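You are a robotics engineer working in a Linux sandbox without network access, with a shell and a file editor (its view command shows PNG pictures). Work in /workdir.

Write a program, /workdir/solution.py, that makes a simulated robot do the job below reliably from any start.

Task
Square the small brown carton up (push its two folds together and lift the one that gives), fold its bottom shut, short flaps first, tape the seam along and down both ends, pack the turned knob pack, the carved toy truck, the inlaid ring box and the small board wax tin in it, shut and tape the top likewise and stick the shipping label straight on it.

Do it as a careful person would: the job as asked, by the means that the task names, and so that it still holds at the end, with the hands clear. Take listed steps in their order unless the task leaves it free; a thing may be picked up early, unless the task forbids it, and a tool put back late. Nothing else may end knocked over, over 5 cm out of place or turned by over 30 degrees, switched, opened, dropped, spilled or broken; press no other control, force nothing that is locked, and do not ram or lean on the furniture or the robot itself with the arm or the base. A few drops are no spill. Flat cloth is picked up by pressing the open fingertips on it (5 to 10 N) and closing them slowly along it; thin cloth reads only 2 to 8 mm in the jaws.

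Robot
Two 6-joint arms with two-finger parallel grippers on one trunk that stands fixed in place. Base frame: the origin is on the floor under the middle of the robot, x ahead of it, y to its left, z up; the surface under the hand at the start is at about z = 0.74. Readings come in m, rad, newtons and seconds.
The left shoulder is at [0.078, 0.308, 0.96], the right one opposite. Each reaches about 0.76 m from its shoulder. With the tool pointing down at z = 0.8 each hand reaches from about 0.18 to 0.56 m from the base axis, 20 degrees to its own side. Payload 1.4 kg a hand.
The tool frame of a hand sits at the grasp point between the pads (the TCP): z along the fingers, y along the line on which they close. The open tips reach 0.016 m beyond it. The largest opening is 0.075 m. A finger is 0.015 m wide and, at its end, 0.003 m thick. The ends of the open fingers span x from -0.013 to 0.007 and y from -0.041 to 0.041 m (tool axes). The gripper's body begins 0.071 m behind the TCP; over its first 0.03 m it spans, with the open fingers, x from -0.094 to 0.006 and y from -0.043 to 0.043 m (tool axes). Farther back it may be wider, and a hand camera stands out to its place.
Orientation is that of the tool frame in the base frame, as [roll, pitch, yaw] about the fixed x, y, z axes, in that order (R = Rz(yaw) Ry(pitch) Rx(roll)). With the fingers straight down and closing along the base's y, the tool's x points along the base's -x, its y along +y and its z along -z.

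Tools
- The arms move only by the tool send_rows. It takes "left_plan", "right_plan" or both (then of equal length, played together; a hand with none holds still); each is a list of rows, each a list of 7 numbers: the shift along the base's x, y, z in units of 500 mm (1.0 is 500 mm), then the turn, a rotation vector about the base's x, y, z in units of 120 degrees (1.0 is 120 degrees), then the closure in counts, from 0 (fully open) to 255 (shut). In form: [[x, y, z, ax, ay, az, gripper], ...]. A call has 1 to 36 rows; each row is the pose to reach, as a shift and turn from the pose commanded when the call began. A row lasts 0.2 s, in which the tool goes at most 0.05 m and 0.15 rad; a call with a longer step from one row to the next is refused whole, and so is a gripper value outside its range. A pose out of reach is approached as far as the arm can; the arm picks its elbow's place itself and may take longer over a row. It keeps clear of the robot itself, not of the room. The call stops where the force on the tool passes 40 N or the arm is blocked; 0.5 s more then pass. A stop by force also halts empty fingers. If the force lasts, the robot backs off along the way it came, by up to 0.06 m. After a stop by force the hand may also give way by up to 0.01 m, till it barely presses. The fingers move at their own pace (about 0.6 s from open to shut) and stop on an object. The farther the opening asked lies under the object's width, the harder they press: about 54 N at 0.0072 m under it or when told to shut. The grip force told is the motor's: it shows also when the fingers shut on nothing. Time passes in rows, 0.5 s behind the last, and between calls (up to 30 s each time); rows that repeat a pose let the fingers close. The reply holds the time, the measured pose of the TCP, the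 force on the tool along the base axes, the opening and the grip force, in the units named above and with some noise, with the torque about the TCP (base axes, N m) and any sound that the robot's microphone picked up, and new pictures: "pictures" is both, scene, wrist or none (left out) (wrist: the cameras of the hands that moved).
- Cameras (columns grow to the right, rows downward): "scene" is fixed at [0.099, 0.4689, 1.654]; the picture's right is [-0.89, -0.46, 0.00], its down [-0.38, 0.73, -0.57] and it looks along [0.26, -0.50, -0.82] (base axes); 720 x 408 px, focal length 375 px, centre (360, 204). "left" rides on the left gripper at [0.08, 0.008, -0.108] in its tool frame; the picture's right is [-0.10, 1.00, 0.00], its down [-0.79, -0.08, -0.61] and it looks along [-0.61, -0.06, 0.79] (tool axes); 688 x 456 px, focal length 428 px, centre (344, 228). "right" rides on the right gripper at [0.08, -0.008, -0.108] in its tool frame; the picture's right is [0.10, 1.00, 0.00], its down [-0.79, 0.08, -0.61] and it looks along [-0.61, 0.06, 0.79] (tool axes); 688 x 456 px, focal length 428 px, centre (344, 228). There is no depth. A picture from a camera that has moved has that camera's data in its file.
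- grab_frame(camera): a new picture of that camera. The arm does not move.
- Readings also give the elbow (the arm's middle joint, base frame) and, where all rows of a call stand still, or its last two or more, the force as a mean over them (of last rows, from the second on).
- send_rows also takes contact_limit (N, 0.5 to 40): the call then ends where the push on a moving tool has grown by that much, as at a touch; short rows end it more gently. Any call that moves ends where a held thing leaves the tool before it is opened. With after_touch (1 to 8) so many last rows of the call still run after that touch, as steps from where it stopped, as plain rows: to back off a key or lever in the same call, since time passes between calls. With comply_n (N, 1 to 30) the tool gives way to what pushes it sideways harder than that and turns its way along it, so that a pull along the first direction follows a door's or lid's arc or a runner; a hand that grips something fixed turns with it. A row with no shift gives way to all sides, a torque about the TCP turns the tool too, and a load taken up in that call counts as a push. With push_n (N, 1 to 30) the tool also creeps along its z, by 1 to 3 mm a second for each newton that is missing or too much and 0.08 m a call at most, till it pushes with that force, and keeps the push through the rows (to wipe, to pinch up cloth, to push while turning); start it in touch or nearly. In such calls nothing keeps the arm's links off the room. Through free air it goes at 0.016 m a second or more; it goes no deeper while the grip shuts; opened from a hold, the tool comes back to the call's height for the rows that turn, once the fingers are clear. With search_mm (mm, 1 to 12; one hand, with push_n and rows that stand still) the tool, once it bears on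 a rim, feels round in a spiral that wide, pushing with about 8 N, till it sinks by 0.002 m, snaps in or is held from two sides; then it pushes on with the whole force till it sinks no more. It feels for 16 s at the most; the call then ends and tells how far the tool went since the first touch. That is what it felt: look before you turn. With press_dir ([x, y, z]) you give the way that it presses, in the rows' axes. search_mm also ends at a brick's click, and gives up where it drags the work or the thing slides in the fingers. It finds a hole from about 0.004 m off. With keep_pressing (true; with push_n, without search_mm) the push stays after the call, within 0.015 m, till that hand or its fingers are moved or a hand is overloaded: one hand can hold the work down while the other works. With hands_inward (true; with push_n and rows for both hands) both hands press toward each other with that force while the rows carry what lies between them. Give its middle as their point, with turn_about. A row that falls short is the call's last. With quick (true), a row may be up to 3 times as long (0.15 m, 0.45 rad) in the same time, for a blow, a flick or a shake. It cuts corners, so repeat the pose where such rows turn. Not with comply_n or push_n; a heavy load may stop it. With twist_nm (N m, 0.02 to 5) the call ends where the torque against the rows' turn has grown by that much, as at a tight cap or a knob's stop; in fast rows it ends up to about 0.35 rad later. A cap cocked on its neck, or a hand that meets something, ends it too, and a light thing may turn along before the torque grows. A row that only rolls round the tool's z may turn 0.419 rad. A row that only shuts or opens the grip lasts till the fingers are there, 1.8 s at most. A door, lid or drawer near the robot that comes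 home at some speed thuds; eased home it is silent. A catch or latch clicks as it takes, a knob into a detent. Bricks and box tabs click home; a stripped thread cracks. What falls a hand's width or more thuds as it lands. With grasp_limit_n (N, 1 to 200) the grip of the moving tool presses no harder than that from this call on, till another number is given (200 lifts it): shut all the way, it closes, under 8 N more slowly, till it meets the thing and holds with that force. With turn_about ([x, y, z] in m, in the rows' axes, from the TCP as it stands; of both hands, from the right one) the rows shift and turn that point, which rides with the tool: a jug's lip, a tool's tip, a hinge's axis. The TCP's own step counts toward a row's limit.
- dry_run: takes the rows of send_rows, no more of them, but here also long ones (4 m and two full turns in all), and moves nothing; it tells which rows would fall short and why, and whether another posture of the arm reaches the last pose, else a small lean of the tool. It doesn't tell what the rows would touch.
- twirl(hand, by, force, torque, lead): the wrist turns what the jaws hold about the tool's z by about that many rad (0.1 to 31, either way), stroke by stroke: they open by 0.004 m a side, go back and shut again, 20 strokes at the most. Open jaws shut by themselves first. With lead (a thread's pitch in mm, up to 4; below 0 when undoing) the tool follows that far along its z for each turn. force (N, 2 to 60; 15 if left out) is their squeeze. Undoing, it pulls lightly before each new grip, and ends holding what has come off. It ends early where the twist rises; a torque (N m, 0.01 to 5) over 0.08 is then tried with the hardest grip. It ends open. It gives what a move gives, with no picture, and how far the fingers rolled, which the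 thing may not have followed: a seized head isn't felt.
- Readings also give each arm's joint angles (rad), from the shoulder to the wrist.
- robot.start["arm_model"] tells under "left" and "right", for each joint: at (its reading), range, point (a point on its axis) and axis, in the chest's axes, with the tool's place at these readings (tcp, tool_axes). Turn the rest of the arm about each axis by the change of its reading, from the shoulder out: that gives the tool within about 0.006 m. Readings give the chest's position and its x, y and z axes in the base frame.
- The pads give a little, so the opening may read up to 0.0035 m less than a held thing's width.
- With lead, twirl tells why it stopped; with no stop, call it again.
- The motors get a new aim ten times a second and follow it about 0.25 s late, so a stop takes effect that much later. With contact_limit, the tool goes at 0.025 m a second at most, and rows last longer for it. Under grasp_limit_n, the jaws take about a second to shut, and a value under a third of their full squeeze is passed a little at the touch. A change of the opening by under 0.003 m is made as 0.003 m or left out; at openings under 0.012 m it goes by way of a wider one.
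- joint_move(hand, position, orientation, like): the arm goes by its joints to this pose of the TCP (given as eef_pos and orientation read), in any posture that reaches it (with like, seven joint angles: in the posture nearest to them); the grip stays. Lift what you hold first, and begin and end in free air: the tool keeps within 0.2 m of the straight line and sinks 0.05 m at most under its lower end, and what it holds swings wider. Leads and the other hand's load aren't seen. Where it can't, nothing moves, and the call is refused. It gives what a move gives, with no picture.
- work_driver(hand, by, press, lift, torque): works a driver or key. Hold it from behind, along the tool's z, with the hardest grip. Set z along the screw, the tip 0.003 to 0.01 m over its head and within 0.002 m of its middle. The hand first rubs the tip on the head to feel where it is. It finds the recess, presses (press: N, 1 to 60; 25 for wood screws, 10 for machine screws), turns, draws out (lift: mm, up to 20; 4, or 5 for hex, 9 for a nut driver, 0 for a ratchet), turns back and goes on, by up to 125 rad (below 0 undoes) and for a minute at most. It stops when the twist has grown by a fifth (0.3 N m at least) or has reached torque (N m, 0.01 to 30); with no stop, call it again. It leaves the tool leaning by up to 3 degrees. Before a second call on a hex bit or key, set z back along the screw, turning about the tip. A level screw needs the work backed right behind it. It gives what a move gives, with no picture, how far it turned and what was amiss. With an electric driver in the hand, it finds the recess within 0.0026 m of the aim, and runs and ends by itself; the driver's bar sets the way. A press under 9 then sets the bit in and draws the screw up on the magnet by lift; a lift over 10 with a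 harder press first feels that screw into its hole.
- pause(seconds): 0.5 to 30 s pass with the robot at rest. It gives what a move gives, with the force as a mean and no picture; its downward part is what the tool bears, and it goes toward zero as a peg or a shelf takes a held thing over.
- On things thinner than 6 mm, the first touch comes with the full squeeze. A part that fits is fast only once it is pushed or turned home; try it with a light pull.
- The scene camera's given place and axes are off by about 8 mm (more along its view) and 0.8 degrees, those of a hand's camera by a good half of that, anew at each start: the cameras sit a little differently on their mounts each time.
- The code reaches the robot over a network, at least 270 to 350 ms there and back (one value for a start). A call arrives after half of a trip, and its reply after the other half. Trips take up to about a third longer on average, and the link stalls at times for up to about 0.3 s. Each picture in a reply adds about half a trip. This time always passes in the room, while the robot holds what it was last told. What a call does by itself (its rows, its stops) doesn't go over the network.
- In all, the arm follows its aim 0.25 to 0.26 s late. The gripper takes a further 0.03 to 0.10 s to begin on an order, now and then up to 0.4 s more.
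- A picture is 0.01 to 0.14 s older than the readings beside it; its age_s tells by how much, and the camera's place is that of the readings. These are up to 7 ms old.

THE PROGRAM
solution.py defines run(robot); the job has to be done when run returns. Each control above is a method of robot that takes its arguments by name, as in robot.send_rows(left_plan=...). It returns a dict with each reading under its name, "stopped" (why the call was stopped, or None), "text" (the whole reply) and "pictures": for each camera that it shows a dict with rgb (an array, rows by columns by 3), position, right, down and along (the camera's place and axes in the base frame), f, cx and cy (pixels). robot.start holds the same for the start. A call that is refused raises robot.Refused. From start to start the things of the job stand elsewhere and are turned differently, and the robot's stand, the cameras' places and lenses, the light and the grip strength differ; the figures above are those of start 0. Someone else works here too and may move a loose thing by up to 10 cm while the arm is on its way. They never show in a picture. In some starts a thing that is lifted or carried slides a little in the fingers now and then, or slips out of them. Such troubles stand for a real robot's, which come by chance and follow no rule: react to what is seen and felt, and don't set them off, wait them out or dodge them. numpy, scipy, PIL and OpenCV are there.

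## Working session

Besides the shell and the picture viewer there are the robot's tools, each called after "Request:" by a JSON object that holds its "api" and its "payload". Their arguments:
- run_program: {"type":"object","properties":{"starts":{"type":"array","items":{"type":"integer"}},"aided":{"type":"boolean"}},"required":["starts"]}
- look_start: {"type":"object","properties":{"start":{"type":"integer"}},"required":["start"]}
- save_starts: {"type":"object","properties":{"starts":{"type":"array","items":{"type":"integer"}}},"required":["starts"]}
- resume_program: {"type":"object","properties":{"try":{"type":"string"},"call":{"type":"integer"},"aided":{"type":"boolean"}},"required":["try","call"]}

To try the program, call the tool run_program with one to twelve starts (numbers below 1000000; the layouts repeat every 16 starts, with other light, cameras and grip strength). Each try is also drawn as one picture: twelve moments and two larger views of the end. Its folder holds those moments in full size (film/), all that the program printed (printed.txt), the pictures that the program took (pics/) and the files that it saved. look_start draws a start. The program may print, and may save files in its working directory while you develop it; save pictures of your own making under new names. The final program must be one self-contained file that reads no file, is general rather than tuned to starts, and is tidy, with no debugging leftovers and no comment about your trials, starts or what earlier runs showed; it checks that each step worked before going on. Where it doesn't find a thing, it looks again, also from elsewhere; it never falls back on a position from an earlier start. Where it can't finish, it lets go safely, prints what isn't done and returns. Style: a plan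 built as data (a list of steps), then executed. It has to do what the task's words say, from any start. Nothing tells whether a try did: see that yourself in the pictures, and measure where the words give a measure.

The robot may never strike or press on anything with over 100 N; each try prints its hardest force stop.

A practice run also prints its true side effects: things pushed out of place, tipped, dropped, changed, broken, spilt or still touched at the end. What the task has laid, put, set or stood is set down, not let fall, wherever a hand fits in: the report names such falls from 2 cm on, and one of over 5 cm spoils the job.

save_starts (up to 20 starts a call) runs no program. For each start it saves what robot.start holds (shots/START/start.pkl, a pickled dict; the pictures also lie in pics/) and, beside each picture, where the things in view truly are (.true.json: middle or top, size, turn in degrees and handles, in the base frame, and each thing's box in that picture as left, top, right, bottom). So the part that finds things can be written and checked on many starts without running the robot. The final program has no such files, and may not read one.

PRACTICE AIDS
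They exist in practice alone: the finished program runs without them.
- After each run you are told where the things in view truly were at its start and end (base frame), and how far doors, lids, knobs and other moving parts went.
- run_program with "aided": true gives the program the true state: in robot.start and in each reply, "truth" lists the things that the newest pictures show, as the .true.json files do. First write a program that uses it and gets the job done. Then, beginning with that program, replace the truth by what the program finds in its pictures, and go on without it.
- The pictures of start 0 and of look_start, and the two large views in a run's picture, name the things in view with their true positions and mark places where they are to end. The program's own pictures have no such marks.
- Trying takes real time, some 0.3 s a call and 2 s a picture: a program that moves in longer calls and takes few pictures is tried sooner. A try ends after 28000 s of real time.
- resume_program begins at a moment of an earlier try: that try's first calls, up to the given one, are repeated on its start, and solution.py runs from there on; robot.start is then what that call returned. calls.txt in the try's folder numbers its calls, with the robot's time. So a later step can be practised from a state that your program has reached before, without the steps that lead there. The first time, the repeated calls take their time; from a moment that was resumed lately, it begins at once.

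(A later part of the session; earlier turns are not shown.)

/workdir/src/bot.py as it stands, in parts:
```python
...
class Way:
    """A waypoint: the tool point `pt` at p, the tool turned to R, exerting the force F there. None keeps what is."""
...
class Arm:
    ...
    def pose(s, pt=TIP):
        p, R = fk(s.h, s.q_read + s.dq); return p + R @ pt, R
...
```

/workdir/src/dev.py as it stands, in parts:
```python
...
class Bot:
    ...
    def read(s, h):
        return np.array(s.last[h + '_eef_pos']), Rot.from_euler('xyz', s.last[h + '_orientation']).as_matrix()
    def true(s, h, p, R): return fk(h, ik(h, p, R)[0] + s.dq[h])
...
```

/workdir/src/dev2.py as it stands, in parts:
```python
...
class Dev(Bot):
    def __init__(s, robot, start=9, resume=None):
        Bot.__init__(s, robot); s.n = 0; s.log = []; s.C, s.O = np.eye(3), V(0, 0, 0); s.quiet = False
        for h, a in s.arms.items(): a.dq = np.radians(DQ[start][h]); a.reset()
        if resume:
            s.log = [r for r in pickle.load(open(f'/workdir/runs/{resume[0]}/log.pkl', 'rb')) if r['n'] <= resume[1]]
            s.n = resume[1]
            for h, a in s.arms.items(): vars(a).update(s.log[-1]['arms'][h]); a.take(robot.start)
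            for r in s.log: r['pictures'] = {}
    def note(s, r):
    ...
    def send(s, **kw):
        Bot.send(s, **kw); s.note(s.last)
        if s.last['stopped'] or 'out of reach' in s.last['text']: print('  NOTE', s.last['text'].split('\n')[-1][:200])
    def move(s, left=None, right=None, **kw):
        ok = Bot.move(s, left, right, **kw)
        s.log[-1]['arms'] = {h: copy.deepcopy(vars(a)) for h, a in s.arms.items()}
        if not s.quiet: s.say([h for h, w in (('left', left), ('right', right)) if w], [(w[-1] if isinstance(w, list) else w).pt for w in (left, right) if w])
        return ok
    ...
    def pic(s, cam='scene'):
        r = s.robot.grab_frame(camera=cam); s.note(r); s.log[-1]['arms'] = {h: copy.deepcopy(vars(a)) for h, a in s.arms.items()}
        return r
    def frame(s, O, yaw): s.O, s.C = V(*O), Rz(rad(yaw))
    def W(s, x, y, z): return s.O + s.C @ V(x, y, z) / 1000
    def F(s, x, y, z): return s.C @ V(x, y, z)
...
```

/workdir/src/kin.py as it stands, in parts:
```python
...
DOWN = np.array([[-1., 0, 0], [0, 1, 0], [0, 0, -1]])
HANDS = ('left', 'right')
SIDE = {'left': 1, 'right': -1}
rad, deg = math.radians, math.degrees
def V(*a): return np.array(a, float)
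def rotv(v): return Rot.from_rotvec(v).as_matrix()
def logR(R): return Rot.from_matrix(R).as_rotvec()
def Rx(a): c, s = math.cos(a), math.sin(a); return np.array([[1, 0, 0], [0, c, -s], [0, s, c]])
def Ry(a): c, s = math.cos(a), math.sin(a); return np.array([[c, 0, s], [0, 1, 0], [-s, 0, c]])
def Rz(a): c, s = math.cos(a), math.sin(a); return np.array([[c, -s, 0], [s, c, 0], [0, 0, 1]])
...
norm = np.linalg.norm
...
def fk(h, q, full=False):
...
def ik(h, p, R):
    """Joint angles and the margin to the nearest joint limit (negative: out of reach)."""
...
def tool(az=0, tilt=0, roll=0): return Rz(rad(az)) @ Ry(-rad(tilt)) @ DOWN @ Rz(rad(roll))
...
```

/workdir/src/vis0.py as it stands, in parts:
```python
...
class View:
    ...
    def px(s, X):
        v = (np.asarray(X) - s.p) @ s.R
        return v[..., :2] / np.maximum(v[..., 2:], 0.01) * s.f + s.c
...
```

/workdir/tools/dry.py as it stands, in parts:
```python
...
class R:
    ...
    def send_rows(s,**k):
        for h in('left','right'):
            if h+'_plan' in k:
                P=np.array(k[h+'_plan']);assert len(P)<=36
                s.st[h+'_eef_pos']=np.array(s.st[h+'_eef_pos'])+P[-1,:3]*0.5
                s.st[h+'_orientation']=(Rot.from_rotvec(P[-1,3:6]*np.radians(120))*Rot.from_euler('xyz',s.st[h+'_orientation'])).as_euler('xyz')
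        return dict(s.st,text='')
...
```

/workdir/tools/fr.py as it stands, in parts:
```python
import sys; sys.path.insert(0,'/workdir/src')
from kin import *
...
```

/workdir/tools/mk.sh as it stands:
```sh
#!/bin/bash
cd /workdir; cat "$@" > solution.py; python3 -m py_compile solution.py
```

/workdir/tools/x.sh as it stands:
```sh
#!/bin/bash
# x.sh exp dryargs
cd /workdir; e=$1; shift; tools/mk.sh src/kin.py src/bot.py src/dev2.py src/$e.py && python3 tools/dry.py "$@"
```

```bash
cd /workdir; cat > tools/lay.py <<'EOF'
import sys; sys.path.insert(0,'/workdir/src')
exec(open('/workdir/src/kin.py').read()); exec(open('/workdir/src/vis0.py').read())
import json,glob
S=380
ims=[]
for s in range(16):
    st=pickle.load(open(f'/workdir/shots/{s}/start.pkl','rb')); v=View(st['pictures']['scene'])
    u,w=np.meshgrid(np.arange(460),np.arange(320))
    X=np.stack([0.9-w/S,0.5-u/S,np.full(u.shape,0.745)],-1)
    g=v.px(X).astype('float32'); im=cv2.remap(v.rgb[...,::-1].copy(),g[...,0],g[...,1],cv2.INTER_LINEAR)
    im=np.clip(im*(150/np.percentile(im,75)),0,255).astype('uint8')
    P=lambda x,y:(int((0.5-y)*S),int((0.9-x)*S))
    for x in (0.2,0.4,0.6,0.8):
        for y in (-0.6,-0.4,-0.2,0,0.2,0.4): cv2.drawMarker(im,P(x,y),(255,255,0) if y else (0,255,255),cv2.MARKER_CROSS,7)
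    T={}
    for f in glob.glob(f'/workdir/shots/{s}/pics/*.true.json'):
        for t in json.load(open(f))['things']: T[t['name']]=t
    for n,t in T.items():
        if 'size' in t and 'centre' in t and n!='small brown carton':
            c=V(*t['centre'][:2]); R=Rz(rad(t['yaw']))[:2,:2]
            cv2.polylines(im,[np.array([P(*(c+R@(V(a,b)*t['size'][:2])/2)) for a,b in((1,1),(1,-1),(-1,-1),(-1,1))])],True,(255,0,255))
    t=T['small brown carton inside']; R=Rz(rad(t['yaw']))[:2,:2]; c=V(*t['top'][:2])+R@V(0,0.045)
    cv2.polylines(im,[np.array([P(*(c+R@V(a,b))) for a,b in((-.11,-.126),(-.11,.126),(.26,.126),(.26,-.126))])],True,(0,255,0))
    cv2.putText(im,str(s),(5,20),0,0.7,(0,255,255),2); ims.append(im)
cv2.imwrite('/workdir/pics/lay.png',np.vstack([np.hstack(ims[k:k+4]) for k in range(0,16,4)]))
EOF
python3 tools/lay.py
```

```text
(no output)
```

View /workdir/pics/lay.png

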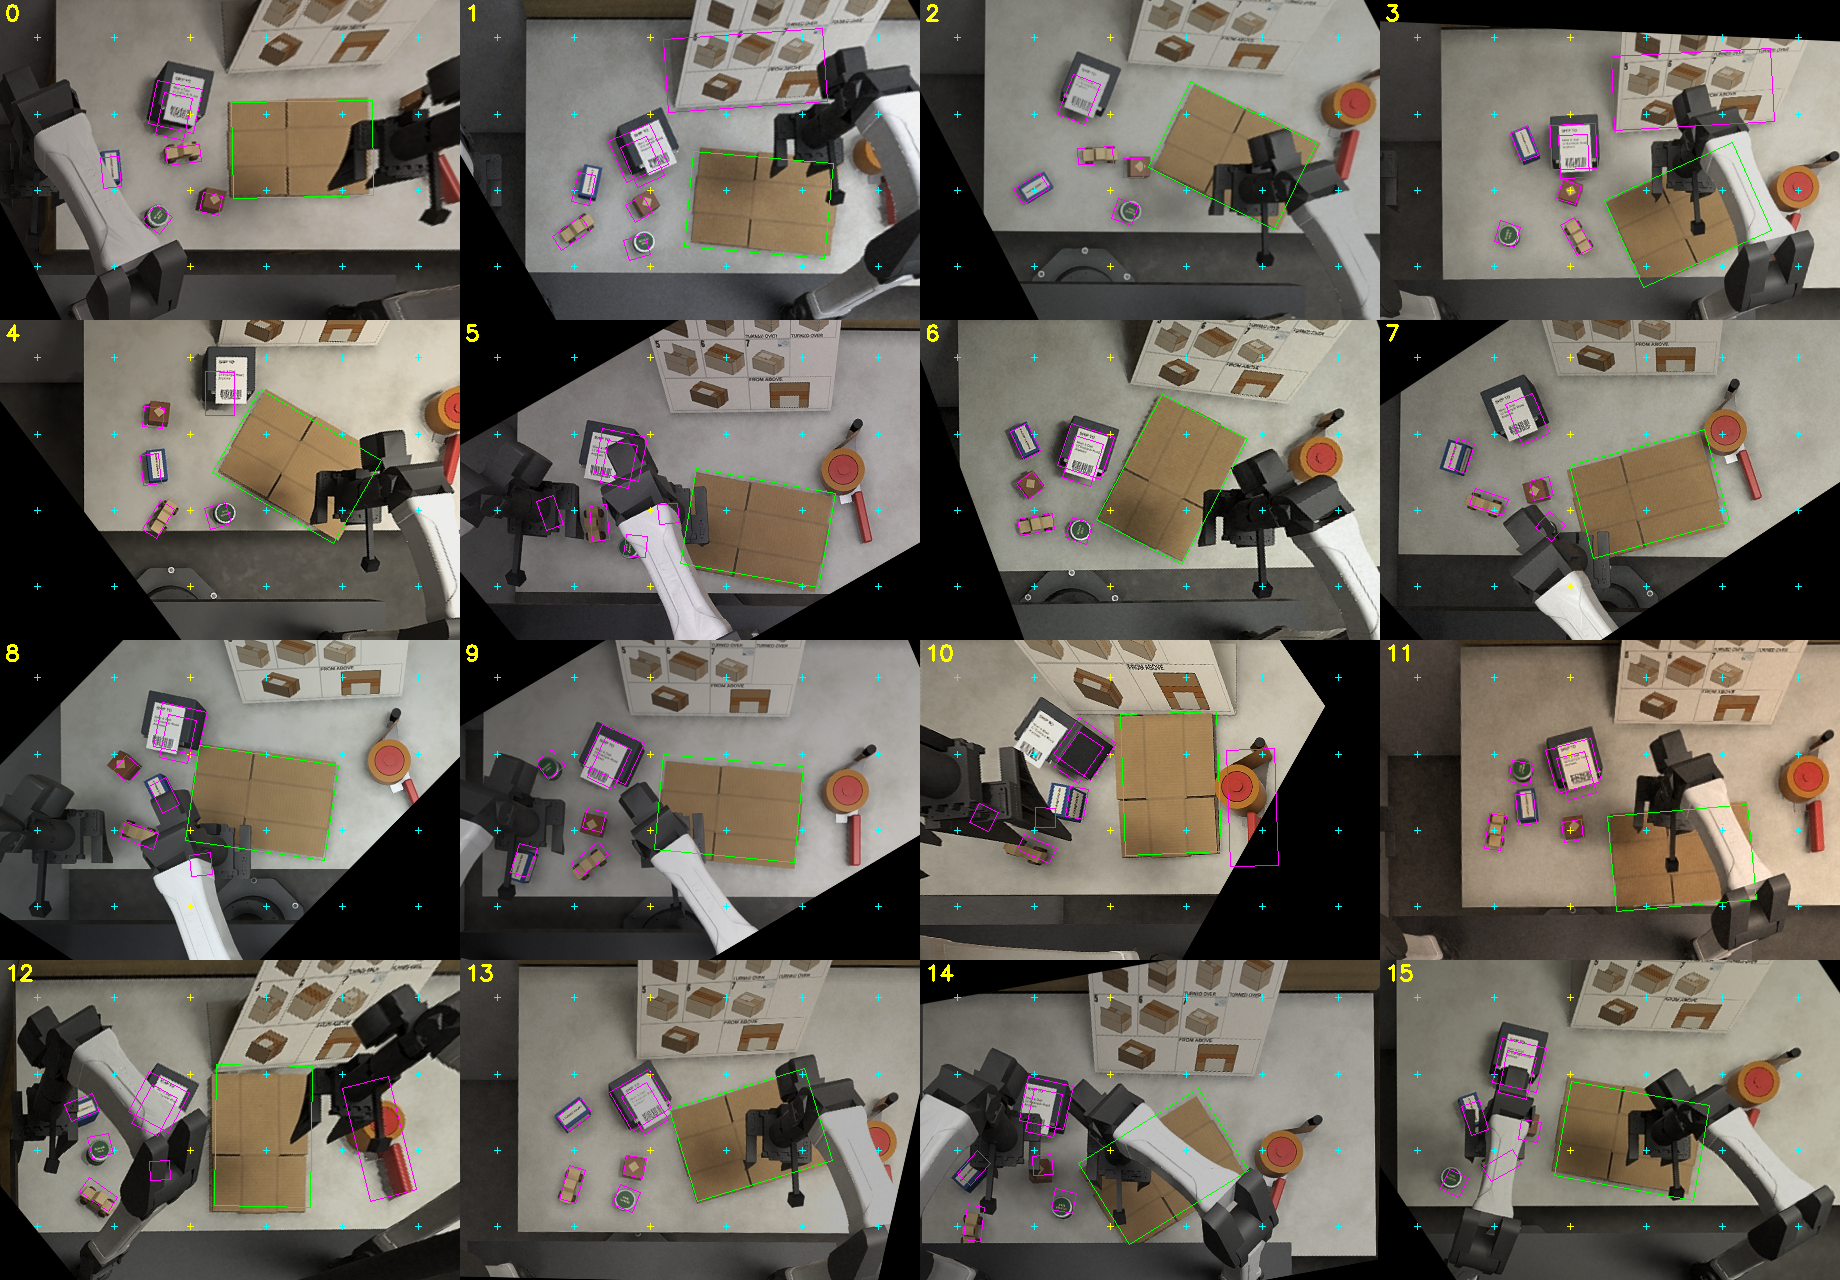

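```bash
cd /workdir; cat > /tmp/g1.py <<'EOF'
import sys; sys.path.insert(0,'/workdir/src')
from kin import *
TIP=V(-0.002,0,0.016)
def clamp(C,h,rho,piv):
    # tool z inward, tool y up at rho=0, tool x toward the robot
    s=SIDE[h]; z=V(s,0,0); x=V(0,-1,0); B=np.c_[x,np.cross(z,x),z]
    return C@Rx(rad(rho))@B@Ry(rad(piv))
for (x,y,yaw) in ((0.33,-0.08,-90),(0.44,-0.08,-90),(0.33,-0.08,-70),(0.44,-0.08,-70),(0.38,0,-90)):
  C=Rz(rad(yaw)); print(x,y,yaw)
  for h in HANDS:
    o=''
    for rho in range(-150,211,30):
        ok=[]
        for piv in range(-60,61,5):
            R=clamp(C,h,rho,piv); p=V(x,y,0.92)+C@V(-SIDE[h]*0.113,0,0)-R@TIP
            if ik(h,p,R)[1]>0.07: ok.append(piv)
        runs=[(a) for a in ok if a-5 not in ok or a+5 not in ok]
        o+=f' {rho}:'+','.join(map(str,runs))
    print(' ',h[0],o)
EOF
python3 /tmp/g1.py
```

```text
0.33 -0.08 -90
  l  -150:-35 -120: -90: -60: -30:-60,-10 0: 30:5,30 60:0,60 90:5,60 120:5,60 150:10,60 180: 210:-35
  r  -150: -120:-45,-20 -90:-60,-10 -60:-60,-10 -30:-55,-10 0: 30: 60: 90:25,60 120:30,60 150:30 180: 210:
0.44 -0.08 -90
  l  -150: -120:-45,-35 -90:-60,-35 -60:-60,-20 -30:-60,-5 0:-20,5 30:-5,15 60:0,35 90:0,60 120:0,60 150:0,60 180:-5 210:
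  r  -150: -120: -90:-60,-15 -60:-60,-10 -30:-60,-15 0:-20 30: 60: 90:20,60 120:25,60 150:20,60 180: 210:
0.33 -0.08 -70
  l  -150: -120: -90: -60: -30: 0: 30:10,60 60:5,60 90:5,60 120:15,60 150:25,60 180: 210:
  r  -150: -120: -90:-60,-35 -60:-60,-25 -30:-60,-25 0: 30: 60: 90:45,60 120:55,60 150:50,60 180: 210:
0.44 -0.08 -70
  l  -150: -120: -90: -60: -30:-40,-15 0:10,25 30:5,45 60:0,60 90:0,60 120:5,60 150:10,60 180: 210:
  r  -150: -120: -90: -60:-60,-35 -30:-60,-30 0:-50,-40 30: 60: 90: 120:55,60 150:50,60 180: 210:
0.38 0 -90
  l  -150: -120:-55,-10 -90:-60,-10 -60:-60,-10 -30:-60,-10 0: 30: 60:10,40 90:10,60 120:5,60 150:5,60 180: 210:
  r  -150: -120:-55,-10 -90:-60,-10 -60:-60,-10 -30:-60,-10 0: 30: 60:10,40 90:10,60 120:5,60 150:5,60 180: 210:
```

```bash
cd /workdir; cat >> /tmp/g1.py <<'EOF'
print('----')
for (x,y,z) in ((0.33,-0.05,0.82),(0.33,-0.05,1.0),(0.33,-0.05,1.08),(0.44,-0.05,0.82),(0.44,-0.05,1.0),(0.44,-0.05,1.08),(0.5,-0.05,1.05)):
  C=Rz(rad(-90)); print(x,y,z)
  for h in HANDS:
    o=''
    for rho in list(range(-120,61,15)):
        ok=[]
        for piv in range(-70,0,5):
            R=clamp(C,h,rho,piv); p=V(x,y,z)+C@V(-SIDE[h]*0.113,0,0)-R@TIP
            if ik(h,p,R)[1]>0.05: ok.append(-piv)
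        runs=[(a) for a in ok if a-5 not in ok or a+5 not in ok]
        o+=f' {rho}:'+','.join(map(str,runs))
    print(' ',h[0],o)
EOF
python3 /tmp/g1.py | sed -n '/----/,$p'
```

```text
----
0.33 -0.05 0.82
  l  -120:70,30 -105:70,30 -90:60,30 -75:55,25 -60:55,15 -45:65,15 -30:70 -15: 0: 15: 30: 45: 60:
  r  -120:70,5 -105:70,5 -90:70,5 -75:70,5 -60:70,5 -45:60,5 -30:40,5 -15:20,15 0: 15: 30: 45: 60:
0.33 -0.05 1.0
  l  -120:50,30 -105:70,30 -90:60,30 -75:55,25 -60:55,15 -45:65,10 -30:70,5 -15:70,5 0:45,5 15:10,5 30:5 45: 60:
  r  -120: -105:50,20 -90:70,10 -75:70,10 -60:70,10 -45:70,10 -30:70,10 -15:70,15 0:40,20 15: 30: 45: 60:
0.33 -0.05 1.08
  l  -120:30 -105:45,30 -90:60,30 -75:55,25 -60:55,15 -45:65,10 -30:70,5 -15:70,5 0:70,5 15:70,5 30:25,5 45:10,5 60:5
  r  -120: -105: -90: -75:70,15 -60:70,15 -45:70,10 -30:70,10 -15:70,15 0:70,20 15:50,30 30: 45: 60:
0.44 -0.05 0.82
  l  -120:65,20 -105:70,20 -90:70,20 -75:70,15 -60:70,15 -45:70,10 -30:70,5 -15:20,5 0: 15: 30: 45: 60:
  r  -120:60,10 -105:70,10 -90:70,5 -75:70,5 -60:70,5 -45:70,5 -30:70,10 -15:35,15 0: 15: 30: 45: 60:
0.44 -0.05 1.0
  l  -120:30,20 -105:50,20 -90:70,20 -75:70,15 -60:70,15 -45:70,10 -30:70,5 -15:70,5 0:70,5 15:25,5 30:10,5 45:5 60:
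  r  -120: -105: -90:70,15 -75:70,10 -60:70,10 -45:70,10 -30:70,10 -15:70,15 0:70,15 15: 30: 45: 60:
0.44 -0.05 1.08
  l  -120:20 -105:30,20 -90:50,20 -75:70,15 -60:70,15 -45:70,10 -30:70,5 -15:70,5 0:70,5 15:70,5 30:25,5 45:10,5 60:5
  r  -120: -105: -90: -75:70,15 -60:70,10 -45:70,10 -30:70,10 -15:70,15 0:70,15 15:70,15 30: 45: 60:
0.5 -0.05 1.05
  l  -120: -105:25,20 -90:45,15 -75:70,15 -60:70,10 -45:70,10 -30:70,5 -15:70,5 0:70,5 15:65,5 30:25,5 45:10,5 60:5
  r  -120: -105: -90: -75:70,15 -60:70,10 -45:70,10 -30:70,10 -15:70,15 0:70,15 15:50,15 30: 45: 60:
```

```bash
cd /workdir; python3 - <<'EOF'
s=open('src/dev2.py').read()
s=s.replace("""print('  NOTE', s.last['text'].split('\\n')[-1][:200])""","""print('  NOTE', s.last['stopped'], [l[:150] for l in s.last['text'].split('\\n') if 'reach' in l])""")
s=s.replace("if s.last['stopped'] or 'out of reach' in s.last['text']: print","if s.last['stopped'] or 'reach' in s.last['text']: print")
s=s.replace("s.quiet = False\n","s.quiet = False\n        s.T = {t['name'].replace('small brown ', ''): t for t in robot.start.get('truth', [])}\n",1)
open('src/dev2.py','w').write(s)
import pickle
L=pickle.load(open('runs/017_start9/log.pkl','rb'))
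print([r['text'][-420:] for r in L if r['n']==22])
EOF
cat > src/e8.py <<'EOF'
def make(robot): return Dev(robot, 9, ('017_start9', 31))
def main(b):
    b.frame((0.489, -0.120, 0.74), -93); W, F = b.W, b.F
    Rr = b.C @ Ry(rad(25)) @ Rz(rad(90)) @ DOWN
    def arc(a, f=0, y=-30, out=0):
        r = rad(a); return Way(W(110 + 150 * math.cos(r) + (6 + out) * math.sin(r) - 4, y, max(4, 3 + 150 * math.sin(r) - out * math.cos(r) - 18)), Rr, F=F(-f * math.sin(r) - f * 0.5, 0, f * math.cos(r) * 0.5))
    b.move(right=Way(W(190, -30, 150)), hold=1)
    b.move(left=Way(W(65, -172, 8), F=F(2, -5, -7)), step=0.01, hold=1)
    b.move(left=Way(b.left.pose()[0], F=(0, 0, -8)), step=0.01, hold=1)
    b.pic()
    b.move(right=Way(W(190, -60, 150)), hold=1)
    if 'carton' in b.T: b.frame((*b.T['carton']['centre'][:2], 0.74), b.T['carton']['yaw'])
    Rr = b.C @ Ry(rad(25)) @ Rz(rad(90)) @ DOWN
    for top in (128, 134):
        b.move(right=[arc(a, 2) for a in np.arange(75, top + 1, 5)] + [arc(top, 2)], step=0.015, hold=2)
        b.move(right=[arc(a, 0) for a in np.arange(top, 72, -5)], step=0.015, hold=4)
    b.move(right=Way(), hold=30)
EOF
tools/x.sh e8 017_start9 31
```

```text
["047, 2.976]\nright_wrist_force: [0.0, 0.7, 1.3]\nright_wrist_torque: [-0.02, 0.07, -0.01]\nright_finger_gap: 0.0\nright_grip_force: 43.1\nright_joint angles: [-0.403, 0.904, 0.0, 1.491, 0.901, 1.157, -0.26]\nright_elbow: [0.2691, -0.389, 1.123]\nleft joints allow a turn about the tool's z of: [0.0, -2.967]\nchest position: [-0.0003, 0.0002, 0.9601]\nchest axes: [[1.0, 0.0, 0.0002], [0.0, 1.0, -0.0001], [-0.0002, 0.0001, 1.0]]"]
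dry ok
```

Request:
{"api": "resume_program", "payload": {"try": "017_start9", "call": 31, "aided": true}}

```text
start 9: the program ran to its end; ended at 100 s after 10 calls; force stops 0; side effects: gp carton front bottom is still touched; picture: runs/018_start9/film.png
truly, at the start (base frame, m): small brown carton middle [0.464, -0.133, 0.742], turned -95.0 degrees; turned knob pack middle [0.32, 0.332, 0.758], turned -18.0 degrees; small brown carton inside top [0.419, -0.129, 0.818], turned -95.0 degrees; carved toy truck middle [0.323, 0.158, 0.759], turned -51.0 degrees; inlaid ring box middle [0.426, 0.146, 0.759], turned -104.0 degrees; small board wax tin middle [0.573, 0.263, 0.755], turned -50.0 degrees; shipping label middle [0.575, 0.106, 0.815], turned -115.0 degrees; small brown carton left bottom flap middle [0.382, -0.091, 0.748], turned to 0.0 degrees (shut 90.0, open 0.0); small brown carton front bottom flap middle [0.375, -0.125, 0.742], turned to 0.0 degrees (shut 90.0, open 0.0); small brown carton left wall middle [0.467, -0.098, 0.748], turned to 2.0 degrees (shut 90.0, open 0.0); small brown carton back bottom flap middle [0.362, -0.274, 0.751], turned to 0.0 degrees (shut 90.0, open 0.0); small brown carton left top flap middle [0.552, -0.106, 0.748], turned to 0.0 degrees (shut 90.0, open 0.0); small brown carton back wall middle [0.45, -0.283, 0.751], turned to 178.0 degrees (shut 90.0, open 0.0); small brown carton front top flap middle [0.552, -0.141, 0.742], turned to 0.0 degrees (shut 90.0, open 0.0); label feeder middle [0.599, 0.095, 0.777], turned -115.0 degrees; small brown carton back top flap middle [0.538, -0.291, 0.751], turned to 0.0 degrees (shut 90.0, open 0.0)
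truly, at the end (base frame, m): small brown carton middle [0.491, -0.127, 0.742], turned -96.0 degrees; turned knob pack middle [0.32, 0.332, 0.758], turned -18.0 degrees; carved toy truck middle [0.323, 0.158, 0.759], turned -51.0 degrees; inlaid ring box middle [0.426, 0.146, 0.759], turned -104.0 degrees; small board wax tin middle [0.573, 0.263, 0.755], turned -50.0 degrees; shipping label middle [0.575, 0.106, 0.815], turned -115.0 degrees; small brown carton front bottom flap middle [0.403, -0.118, 0.742], turned to -0.0 degrees (shut 90.0, open 0.0); small brown carton right wall middle [0.479, -0.242, 0.819], turned to 87.0 degrees (shut 90.0, open 0.0); small brown carton right bottom flap middle [0.394, -0.233, 0.818], turned to -0.5 degrees (shut 90.0, open 0.0); small brown carton right top flap middle [0.563, -0.251, 0.818], turned to 0.0 degrees (shut 90.0, open 0.0); small brown carton back bottom flap middle [0.402, -0.125, 0.896], turned to -0.9 degrees (shut 90.0, open 0.0); small brown carton back wall middle [0.49, -0.135, 0.895], turned to 93.0 degrees (shut 90.0, open 0.0); small brown carton left bottom flap middle [0.419, -0.011, 0.819], turned to 0.9 degrees (shut 90.0, open 0.0); small brown carton back top flap middle [0.579, -0.144, 0.896], turned to -1.3 degrees (shut 90.0, open 0.0); small brown carton left wall middle [0.503, -0.02, 0.819], turned to 87.0 degrees (shut 90.0, open 0.0); small brown carton front top flap middle [0.58, -0.137, 0.742], turned to 0.4 degrees (shut 90.0, open 0.0)
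truly, parts that move: small brown carton left bottom flap turns from 90 (shut) to 0 (open) degrees: 0 at the start, 0 to 1 on the way, 0.9 at the end; small brown carton front bottom flap turns from 90 (shut) to 0 (open) degrees: 0 at the start, -1.2 to 3.2 on the way, -0 at the end; small brown carton left wall turns from 90 (shut) to 0 (open) degrees: 2 at the start, 2 to 135 on the way, 87 at the end; small brown carton back bottom flap turns from 90 (shut) to 0 (open) degrees: 0 at the start, -1.1 to 0 on the way, -0.9 at the end; small brown carton left top flap turns from 90 (shut) to 0 (open) degrees: 0 at the start, 0 to 12.2 on the way, 10.3 at the end; small brown carton back wall turns from 90 (shut) to 0 (open) degrees: 178 at the start, 45 to 178 on the way, 93 at the end; small brown carton front top flap turns from 90 (shut) to 0 (open) degrees: 0 at the start, 0 to 0.4 on the way, 0.4 at the end; small brown carton back top flap turns from 90 (shut) to 0 (open) degrees: 0 at the start, -7.3 to 0 on the way, -1.3 at the end
#32 r [191 -30 150] F[-1 -4 0] bb=-1 bt=-1 lW=72 c[489 -120 742] -93 t0
  NOTE None ["left hand out of reach, approached as far as the arm can: row 1 (row 1: the arm would meet the robot's body; short by 0.024 m and 0.052 rad)"]
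#33 l [47 -123 9] F[-3 -3 11] bb=-1 bt=-1 lW=72 c[489 -120 742] -93 t0
  NOTE None ["left hand out of reach, approached as far as the arm can: row 1 (row 1: the arm would meet the robot's body; short by 0.036 m and 0.105 rad)"]
#34 l [47 -123 9] F[-3 -2 10] bb=-1 bt=-1 lW=72 c[489 -120 742] -93 t0
#36 r [191 -59 147] F[-0 3 1] bb=-1 bt=-1 lW=72 rW=72 c[489 -121 742] -93 t0
#37 r [18 -36 108] F[2 -1 2] bb=-1 bt=-7 fb=3 lt=12 lW=134 rW=134 c[490 -124 744] -95 t3
#38 r [157 -29 129] F[-1 -3 -1] bb=-1 bt=-1 lb=0 lW=81 rW=81 c[490 -124 742] -95 t0
#39 r [16 -35 108] F[9 -1 10] bb=-1 bt=-6 fb=3 lb=1 lt=10 lW=135 rb=-0 rW=135 c[491 -127 745] -96 t3
#40 r [154 -30 131] F[-1 -3 -1] bb=-1 bt=-1 lb=1 lW=87 rb=-0 rW=87 c[491 -127 742] -96 t0
#41 r [154 -29 131] F[-1 -2 0] bb=-1 bt=-1 lb=1 lW=87 rb=-0 rW=87 c[491 -127 742] -96 t0
```

```bash
cd /workdir; cat > src/e9.py <<'EOF'
def run(robot):
    rng = np.random.default_rng(1); out = []
    rd = lambda r, h: (np.array(r[h + '_eef_pos']), Rot.from_euler('xyz', r[h + '_orientation']).as_matrix())
    cmd = {h: rd(robot.start, h) for h in HANDS}
    row = lambda h, p, R: [*map(float, (p - cmd[h][0]) / 0.5), *map(float, logR(R @ cmd[h][1].T) / rad(120)), 255]
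    goal = {'left': (V(0.35, 0.3, 1.0), tool(0, 45)), 'right': (V(0.2, -0.65, 1.05), tool(-70, 45))}
    r = robot.send_rows(**{h + '_plan': [row(h, cmd[h][0] + (goal[h][0] - cmd[h][0]) * k, rotv(logR(goal[h][1] @ cmd[h][1].T) * k) @ cmd[h][1]) for k in np.arange(1, 21) / 20] for h in HANDS})
    cmd = goal; h = 'left'; q0 = ik(h, *goal[h])[0]
    t0 = time.time()
    for k in range(260):
        while True:
            p = V(rng.uniform(0.12, 0.42), rng.uniform(-0.3, 0.4), rng.uniform(0.75, 1.08))
            R = tool(rng.uniform(-100, 40), rng.uniform(0, 100), rng.uniform(-120, 120))
            q, m = ik(h, p, R)
            if m < 0.05: continue
            P = fk(h, q, True)[2]; cam = p + R @ V(0.08, 0, -0.108)
            if min(P[3][0], P[4][0], cam[0], p[0]) < 0.26 and min(P[3][2], P[4][2], cam[2]) > 0.77: break
        qm = q0.copy(); qm[0] = q[0]; qm[4:] = q[4:]
        way = [fk(h, q0 + (qm - q0) * j / 6) for j in range(1, 7)] + [fk(h, qm + (q - qm) * j / 30) for j in range(1, 31)]
        try: r = robot.dry_run(left_plan=[row(h, *w) for w in way])
        except robot.Refused as e: print(e); continue
        out.append((way, {a: b for a, b in r.items() if a != 'pictures'}))
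        if k < 4: print({a: b for a, b in r.items() if a != 'pictures'}.keys(), r['text'][:330])
    pickle.dump(out, open('id.pkl', 'wb'))
EOF
tools/mk.sh src/kin.py src/e9.py
```

```text
(no output)
```

Request:
{"api": "resume_program", "payload": {"try": "012_start9", "call": 1}}

```text
start 9: the program ran to its end; ended at 90 s after 261 calls; force stops 0; side effects: none; picture: runs/019_start9/film.png
truly, at the start (base frame, m): small brown carton middle [0.464, -0.133, 0.742], turned -95.0 degrees; turned knob pack middle [0.32, 0.332, 0.758], turned -18.0 degrees; small brown carton inside top [0.419, -0.129, 0.818], turned -95.0 degrees; carved toy truck middle [0.323, 0.158, 0.759], turned -51.0 degrees; inlaid ring box middle [0.426, 0.146, 0.759], turned -104.0 degrees; small board wax tin middle [0.573, 0.263, 0.755], turned -50.0 degrees; shipping label middle [0.575, 0.106, 0.815], turned -115.0 degrees; small brown carton left bottom flap middle [0.382, -0.091, 0.748], turned to 0.0 degrees (shut 90.0, open 0.0); small brown carton front bottom flap middle [0.375, -0.125, 0.742], turned to 0.0 degrees (shut 90.0, open 0.0); small brown carton left wall middle [0.467, -0.098, 0.748], turned to 2.0 degrees (shut 90.0, open 0.0); small brown carton back bottom flap middle [0.362, -0.274, 0.751], turned to 0.0 degrees (shut 90.0, open 0.0); small brown carton left top flap middle [0.552, -0.106, 0.748], turned to 0.0 degrees (shut 90.0, open 0.0); small brown carton back wall middle [0.45, -0.283, 0.751], turned to 178.0 degrees (shut 90.0, open 0.0); small brown carton front top flap middle [0.552, -0.141, 0.742], turned to 0.0 degrees (shut 90.0, open 0.0); label feeder middle [0.599, 0.095, 0.777], turned -115.0 degrees; small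 brown carton back top flap middle [0.538, -0.291, 0.751], turned to 0.0 degrees (shut 90.0, open 0.0)
truly, at the end (base frame, m): small brown carton middle [0.464, -0.133, 0.742], turned -95.0 degrees; turned knob pack middle [0.32, 0.332, 0.758], turned -18.0 degrees; small brown carton inside top [0.419, -0.129, 0.818], turned -95.0 degrees; carved toy truck middle [0.323, 0.158, 0.759], turned -51.0 degrees; inlaid ring box middle [0.426, 0.146, 0.759], turned -104.0 degrees; small board wax tin middle [0.573, 0.263, 0.755], turned -50.0 degrees; shipping label middle [0.575, 0.106, 0.815], turned -115.0 degrees; label feeder middle [0.599, 0.095, 0.777], turned -115.0 degrees; red tape gun middle [0.476, -0.512, 0.769], turned 0.0 degrees
truly, parts that move: small brown carton left bottom flap turns from 90 (shut) to 0 (open) degrees: 0 at the start, 0 to 0 on the way, 0 at the end; small brown carton front bottom flap turns from 90 (shut) to 0 (open) degrees: 0 at the start, 0 to 0 on the way, 0 at the end; small brown carton left wall turns from 90 (shut) to 0 (open) degrees: 2 at the start, 2 to 2 on the way, 2 at the end; small brown carton back bottom flap turns from 90 (shut) to 0 (open) degrees: 0 at the start, 0 to 0 on the way, 0 at the end; small brown carton left top flap turns from 90 (shut) to 0 (open) degrees: 0 at the start, 0 to 0 on the way, 0 at the end; small brown carton back wall turns from 90 (shut) to 0 (open) degrees: 178 at the start, 178 to 178 on the way, 178 at the end; small brown carton front top flap turns from 90 (shut) to 0 (open) degrees: 0 at the start, 0 to 0 on the way, 0 at the end; small brown carton back top flap turns from 90 (shut) to 0 (open) degrees: 0 at the start, 0 to 0 on the way, 0 at the end
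dict_keys(['stopped', 'text', 'left hand would fall short']) left hand would fall short: row 34, 35, 36 (row 34: the arm would meet the robot's body; short by 0.006 m and 0.0 rad; no clear posture reaches the last pose from here; it does with the tool turned by [-0.192, 0.175, -0.035] rad about the base axes)
dict_keys(['stopped', 'text', 'left hand would fall short']) left hand would fall short: row 28, 29, 30, 31, 32, 33, 34, 35, 36 (row 28: the arm would meet the robot's body; short by 0.007 m and 0.017 rad; no clear posture reaches the last pose from here; it does with the tool turned by [0.07, 0.244, -0.017] rad about the base axes)
dict_keys(['stopped', 'text', 'every row is in reach']) every row is in reach
dict_keys(['stopped', 'text', 'every row is in reach']) every row is in reach
```

```bash
cd /workdir; cat > tools/body.py <<'EOF'
import sys,re; sys.path.insert(0,'/workdir/src')
from kin import *
from scipy.optimize import least_squares, minimize
D=pickle.load(open('/workdir/runs/019_start9/id.pkl','rb'))
free=[];hit=[];why={}
for way,r in D:
    m=re.search(r'\(row (\d+): ([^;]*);',r['text'])
    n=36
    if m:
        why[m.group(2)]=why.get(m.group(2),0)+1; n=int(m.group(1))-1
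        if 'body' in m.group(2): hit.append(ik('left',*way[n])[0])
    free+=[ik('left',*way[k])[0] for k in range(max(0,n-3),n)]
print(why,len(free),len(hit))
def pts(q):
    p,R,P,_=fk('left',q,True)
    return np.array([P[2],(P[2]+P[3])/2,0.25*P[2]+0.75*P[3],P[3],P[4],p+R@V(-0.044,0,-0.125),p+R@V(-0.044,0,-0.085),p+R@V(-0.08,0,-0.085),p+R@V(0,0,-0.085),p+R@V(-0.044,0.03,-0.085),p+R@V(-0.044,-0.03,-0.085),p+R@V(0.08,0.008,-0.108),p+R@V(0.04,0.008,-0.12),p+R@V(-0.02,0,-0.04),p+R@V(0,0,0.01)])
F=np.array([pts(q) for q in free]);H=np.array([pts(q) for q in hit])
def clear(X,a):
    lo=V(-1,-a[3],a[1]);hi=V(a[0],a[3],a[2]);d=np.maximum(lo-X,X-hi)
    d=norm(np.maximum(d,0),axis=-1)+np.minimum(d.max(-1),0)
    return d-a[4:]
a0=np.r_[0.16,0.86,0.9,0.45,[.04,.03,.03,.04,.04,.035,.03,.02,.015,.015,.015,.02,.01,.02,.005]]
def res(a): return np.r_[np.minimum(clear(F,a).min(1),0),np.maximum(clear(H,a).min(1),0)*2,(a-a0)*0.02]
for z in (0.7,0.8,0.86):
    a0[1]=z
    s=least_squares(res,a0,loss='soft_l1',f_scale=0.004);a=s.x
    print(np.round(a,3),s.cost,np.percentile(clear(F,a).min(1),[0,1,5]).round(3),np.percentile(clear(H,a).min(1),[50,90,95,100]).round(3),np.bincount(clear(H,a).argmin(1)))
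EOF
python3 tools/body.py
```

```text
{"the arm would meet the robot's body": 69, 'joint 4 at its end (1 is at the shoulder)': 1, 'the arm would meet the other arm': 4, 'joint 1, 4 at its end (1 is at the shoulder)': 1, 'joint 6 at its end (1 is at the shoulder)': 1} 780 69
[ 0.152  0.7    0.925  0.458  0.04   0.03   0.043  0.009 -0.053 -0.003
  0.002 -0.006  0.004  0.027 -0.018 -0.03   0.004 -0.013  0.012] 0.0184777965115741 [-0.034 -0.024 -0.012] [0.001 0.089 0.12  0.207] [ 0  0  2  1  0  0  0  2  2  9  3  5 20  0 25]
[ 0.158  0.811  0.928  0.467  0.04   0.03   0.037  0.003 -0.064 -0.01
 -0.002 -0.011 -0.001  0.023 -0.023 -0.037  0.    -0.012  0.006] 0.018380640213840983 [-0.039 -0.023 -0.011] [0.    0.093 0.124 0.209] [ 0  0  2  1  0  0  0  2  3  9  3  1 23  2 23]
[0.267 0.964 0.933 0.54  0.04  0.03  0.024 0.025 0.021 0.018 0.016 0.019
 0.018 0.02  0.019 0.019 0.018 0.017 0.027] 0.009930977594290832 [-0.011 -0.009 -0.004] [0.002 0.062 0.093 0.164] [ 0  0  2  5  7  5  2  5  5 10  3  7  1  1 16]
```

```bash
cd /workdir; cat >> tools/body.py <<'EOF'
from scipy.optimize import differential_evolution
R0=V(.04,.03,.03,.035,.035,.033,.03,.015,.012,.015,.015,.02,.008,.015,.004)
def cost(b):
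    a=np.r_[b[:4],R0+b[4]]
    return np.log1p((np.r_[np.minimum(clear(F,a).min(1),0),np.maximum(clear(H,a).min(1),0)*2]/0.004)**2).sum()
s=differential_evolution(cost,[(0.1,0.35),(0.7,0.95),(0.8,1.0),(0.3,0.6),(0,0.03)],seed=1,maxiter=60,tol=1e-3); print(s.x.round(3),s.fun)
a=np.r_[s.x[:4],R0+s.x[4]]
c=clear(H,a); print(np.sort(c.min(1)*1000).round()[::3]); print(np.sort(clear(F,a).min(1)*1000).round()[:40:2])
for i in np.argsort(-c.min(1))[:12]: print(round(c[i].min()*1000),hit[i].round(2),[tuple((H[i,k]*1000).round().astype(int).tolist()) for k in (3,4,11,14)])
EOF
python3 tools/body.py | tail -17
```

```text
[0.162 0.824 0.842 0.416 0.019] 250.54111323536227
[-41. -16. -14. -12. -10.  -9.  -7.  -3.  -1.   0.   0.   2.   4.  10.
  19.  30.  59.  72. 102. 131. 136. 160. 197.]
[-30. -11.  -8.  -6.  -5.  -4.  -4.  -4.  -3.  -2.  -2.  -1.  -1.  -0.
   0.   1.   1.   2.   2.   2.]
246 [ 1.67  0.03  1.78  0.54  2.74 -0.8 ] [(32, 22, 1225), (27, -31, 1173), (128, 62, 1161), (200, -56, 1123)]
237 [ 1.77 -0.42  2.22  0.56  2.99 -1.04] [(27, 140, 1203), (17, 89, 1151), (112, 183, 1183), (198, 76, 1143)]
197 [ 1.94 -0.48  2.26  0.57  2.48 -0.63] [(5, 159, 1201), (-14, 110, 1149), (106, 157, 1101), (118, 20, 1062)]
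195 [ 1.68 -0.48  2.26  0.57  2.49  1.9 ] [(43, 150, 1201), (37, 98, 1149), (-1, -14, 1079), (140, -23, 1060)]
175 [ 1.81 -0.46  2.27  0.56  2.33 -0.61] [(23, 150, 1197), (10, 100, 1144), (123, 151, 1084), (133, 16, 1040)]
160 [ 1.44 -0.39  2.23  0.45  1.9   1.39] [(83, 129, 1197), (90, 74, 1149), (2, 11, 1064), (123, -54, 1024)]
156 [ 1.7  -0.06  2.02  0.55  2.31 -0.76] [(27, 48, 1187), (22, 5, 1127), (138, 69, 1092), (157, -53, 1020)]
149 [ 1.39 -0.36  2.16  0.62  1.79  1.47] [(93, 123, 1209), (101, 75, 1153), (3, 16, 1077), (118, -40, 1014)]
136 [ 1.48 -0.31  2.2   0.48  1.95  1.27] [(77, 109, 1192), (82, 58, 1139), (-1, 15, 1038), (118, -54, 1000)]
135 [ 1.51 -0.25  2.17  0.43  2.01  1.13] [(73, 95, 1188), (76, 43, 1137), (5, 10, 1024), (122, -68, 1000)]
134 [ 1.85 -0.44  2.26  0.55  2.75  0.46] [(16, 146, 1196), (2, 97, 1142), (46, 123, 1015), (143, 25, 1053)]
131 [ 1.66  0.11  1.81  0.67  2.16 -0.47] [(33, 1, 1195), (30, -37, 1132), (122, 39, 1064), (140, -85, 996)]
```

```bash
cd /workdir; python3 - <<'EOF'
s=open('tools/body.py').read()
s=s[:s.index('def clear')]
s+='''
from scipy.optimize import differential_evolution
R0=V(.04,.03,.03,.035,.035,.033,.03,.015,.012,.015,.015,.02,.008,.015,.004)
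def box(X,lo,hi):
    d=np.maximum(lo-X,X-hi); return norm(np.maximum(d,0),axis=-1)+np.minimum(d.max(-1),0)
def clear(X,b):
    return np.stack([box(X,V(-1,-b[3],b[1]),V(b[0],b[3],b[2])),box(X,V(-1,-b[6],0),V(b[5],b[6],b[7])), box(X,V(0.06,0.3,0.8),V(0.06,0.3,0.96))-b[8]]).min(0)-R0-b[4]
def cost(b): return np.log1p((np.r_[np.minimum(clear(F,b).min(1),0),np.maximum(clear(H,b).min(1),0)*2]/0.004)**2).sum()
s=differential_evolution(cost,[(0.1,0.3),(0.7,0.95),(0.8,1.0),(0.3,0.6),(0,0.03),(-0.1,0.15),(0.01,0.2),(1.0,1.6),(0.02,0.08)],seed=1,maxiter=90,popsize=10,tol=1e-3); print(s.x.round(3),s.fun)
a=s.x
c=clear(H,a); print(np.sort(c.min(1)*1000).round()[::3]); f=clear(F,a); print(np.sort(f.min(1)*1000).round()[:40:2],f.argmin(1)[np.argsort(f.min(1))[:20]])
for i in np.argsort(-c.min(1))[:8]: print(round(c[i].min()*1000),hit[i].round(2),[tuple((H[i,k]*1000).round().astype(int).tolist()) for k in (3,4,11,14)])
'''
open('tools/body.py','w').write(s)
EOF
python3 tools/body.py | tail -14
```

```text
{"the arm would meet the robot's body": 69, 'joint 4 at its end (1 is at the shoulder)': 1, 'the arm would meet the other arm': 4, 'joint 1, 4 at its end (1 is at the shoulder)': 1, 'joint 6 at its end (1 is at the shoulder)': 1} 780 69
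[ 0.165  0.822  0.845  0.42   0.015 -0.032  0.074  1.254  0.057] 84.41813740377523
[-40. -16. -14. -12. -10.  -9.  -8.  -8.  -7.  -4.  -2.  -1.  -1.  -0.
   0.   1.   1.   1.   3.   5.   7.  12.  20.]
[-30. -12. -10.  -7.  -6.  -5.  -5.  -5.  -4.  -4.  -3.  -3.  -3.  -2.
  -2.  -2.  -2.  -1.  -1.  -1.] [11 11 11 11 11 11 11 11 11 11 11 11 11 11 11 14 11 10 11 11]
31 [ 1.54  0.6   1.99 -0.43  2.58  1.97] [(71, -48, 1000), (73, -109, 959), (64, -241, 920), (205, -221, 902)]
28 [-0.99  0.55  2.14  1.42  1.17  1.51] [(235, 567, 992), (202, 516, 950), (308, 429, 959), (226, 355, 868)]
20 [ 1.51  0.66  1.79  0.08  2.49 -1.23] [(84, -84, 1019), (87, -126, 958), (202, -57, 987), (254, -147, 889)]
18 [ 0.38 -0.89  2.51  1.25  1.8   1.09] [(118, 277, 1175), (137, 269, 1104), (66, 200, 1009), (164, 260, 924)]
15 [ 1.31  0.75  1.45  0.68  1.54 -1.53] [(173, -118, 1058), (179, -136, 986), (302, -123, 927), (228, -170, 815)]
12 [ 1.66  0.11  1.81  0.67  2.16 -0.47] [(33, 1, 1195), (30, -37, 1132), (122, 39, 1064), (140, -85, 996)]
11 [ 1.6   0.68  1.94 -0.4   2.57 -1.41] [(49, -61, 983), (47, -120, 938), (165, -58, 973), (218, -168, 897)]
9 [ 1.67  0.03  1.78  0.54  2.74 -0.8 ] [(32, 22, 1225), (27, -31, 1173), (128, 62, 1161), (200, -56, 1123)]
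```

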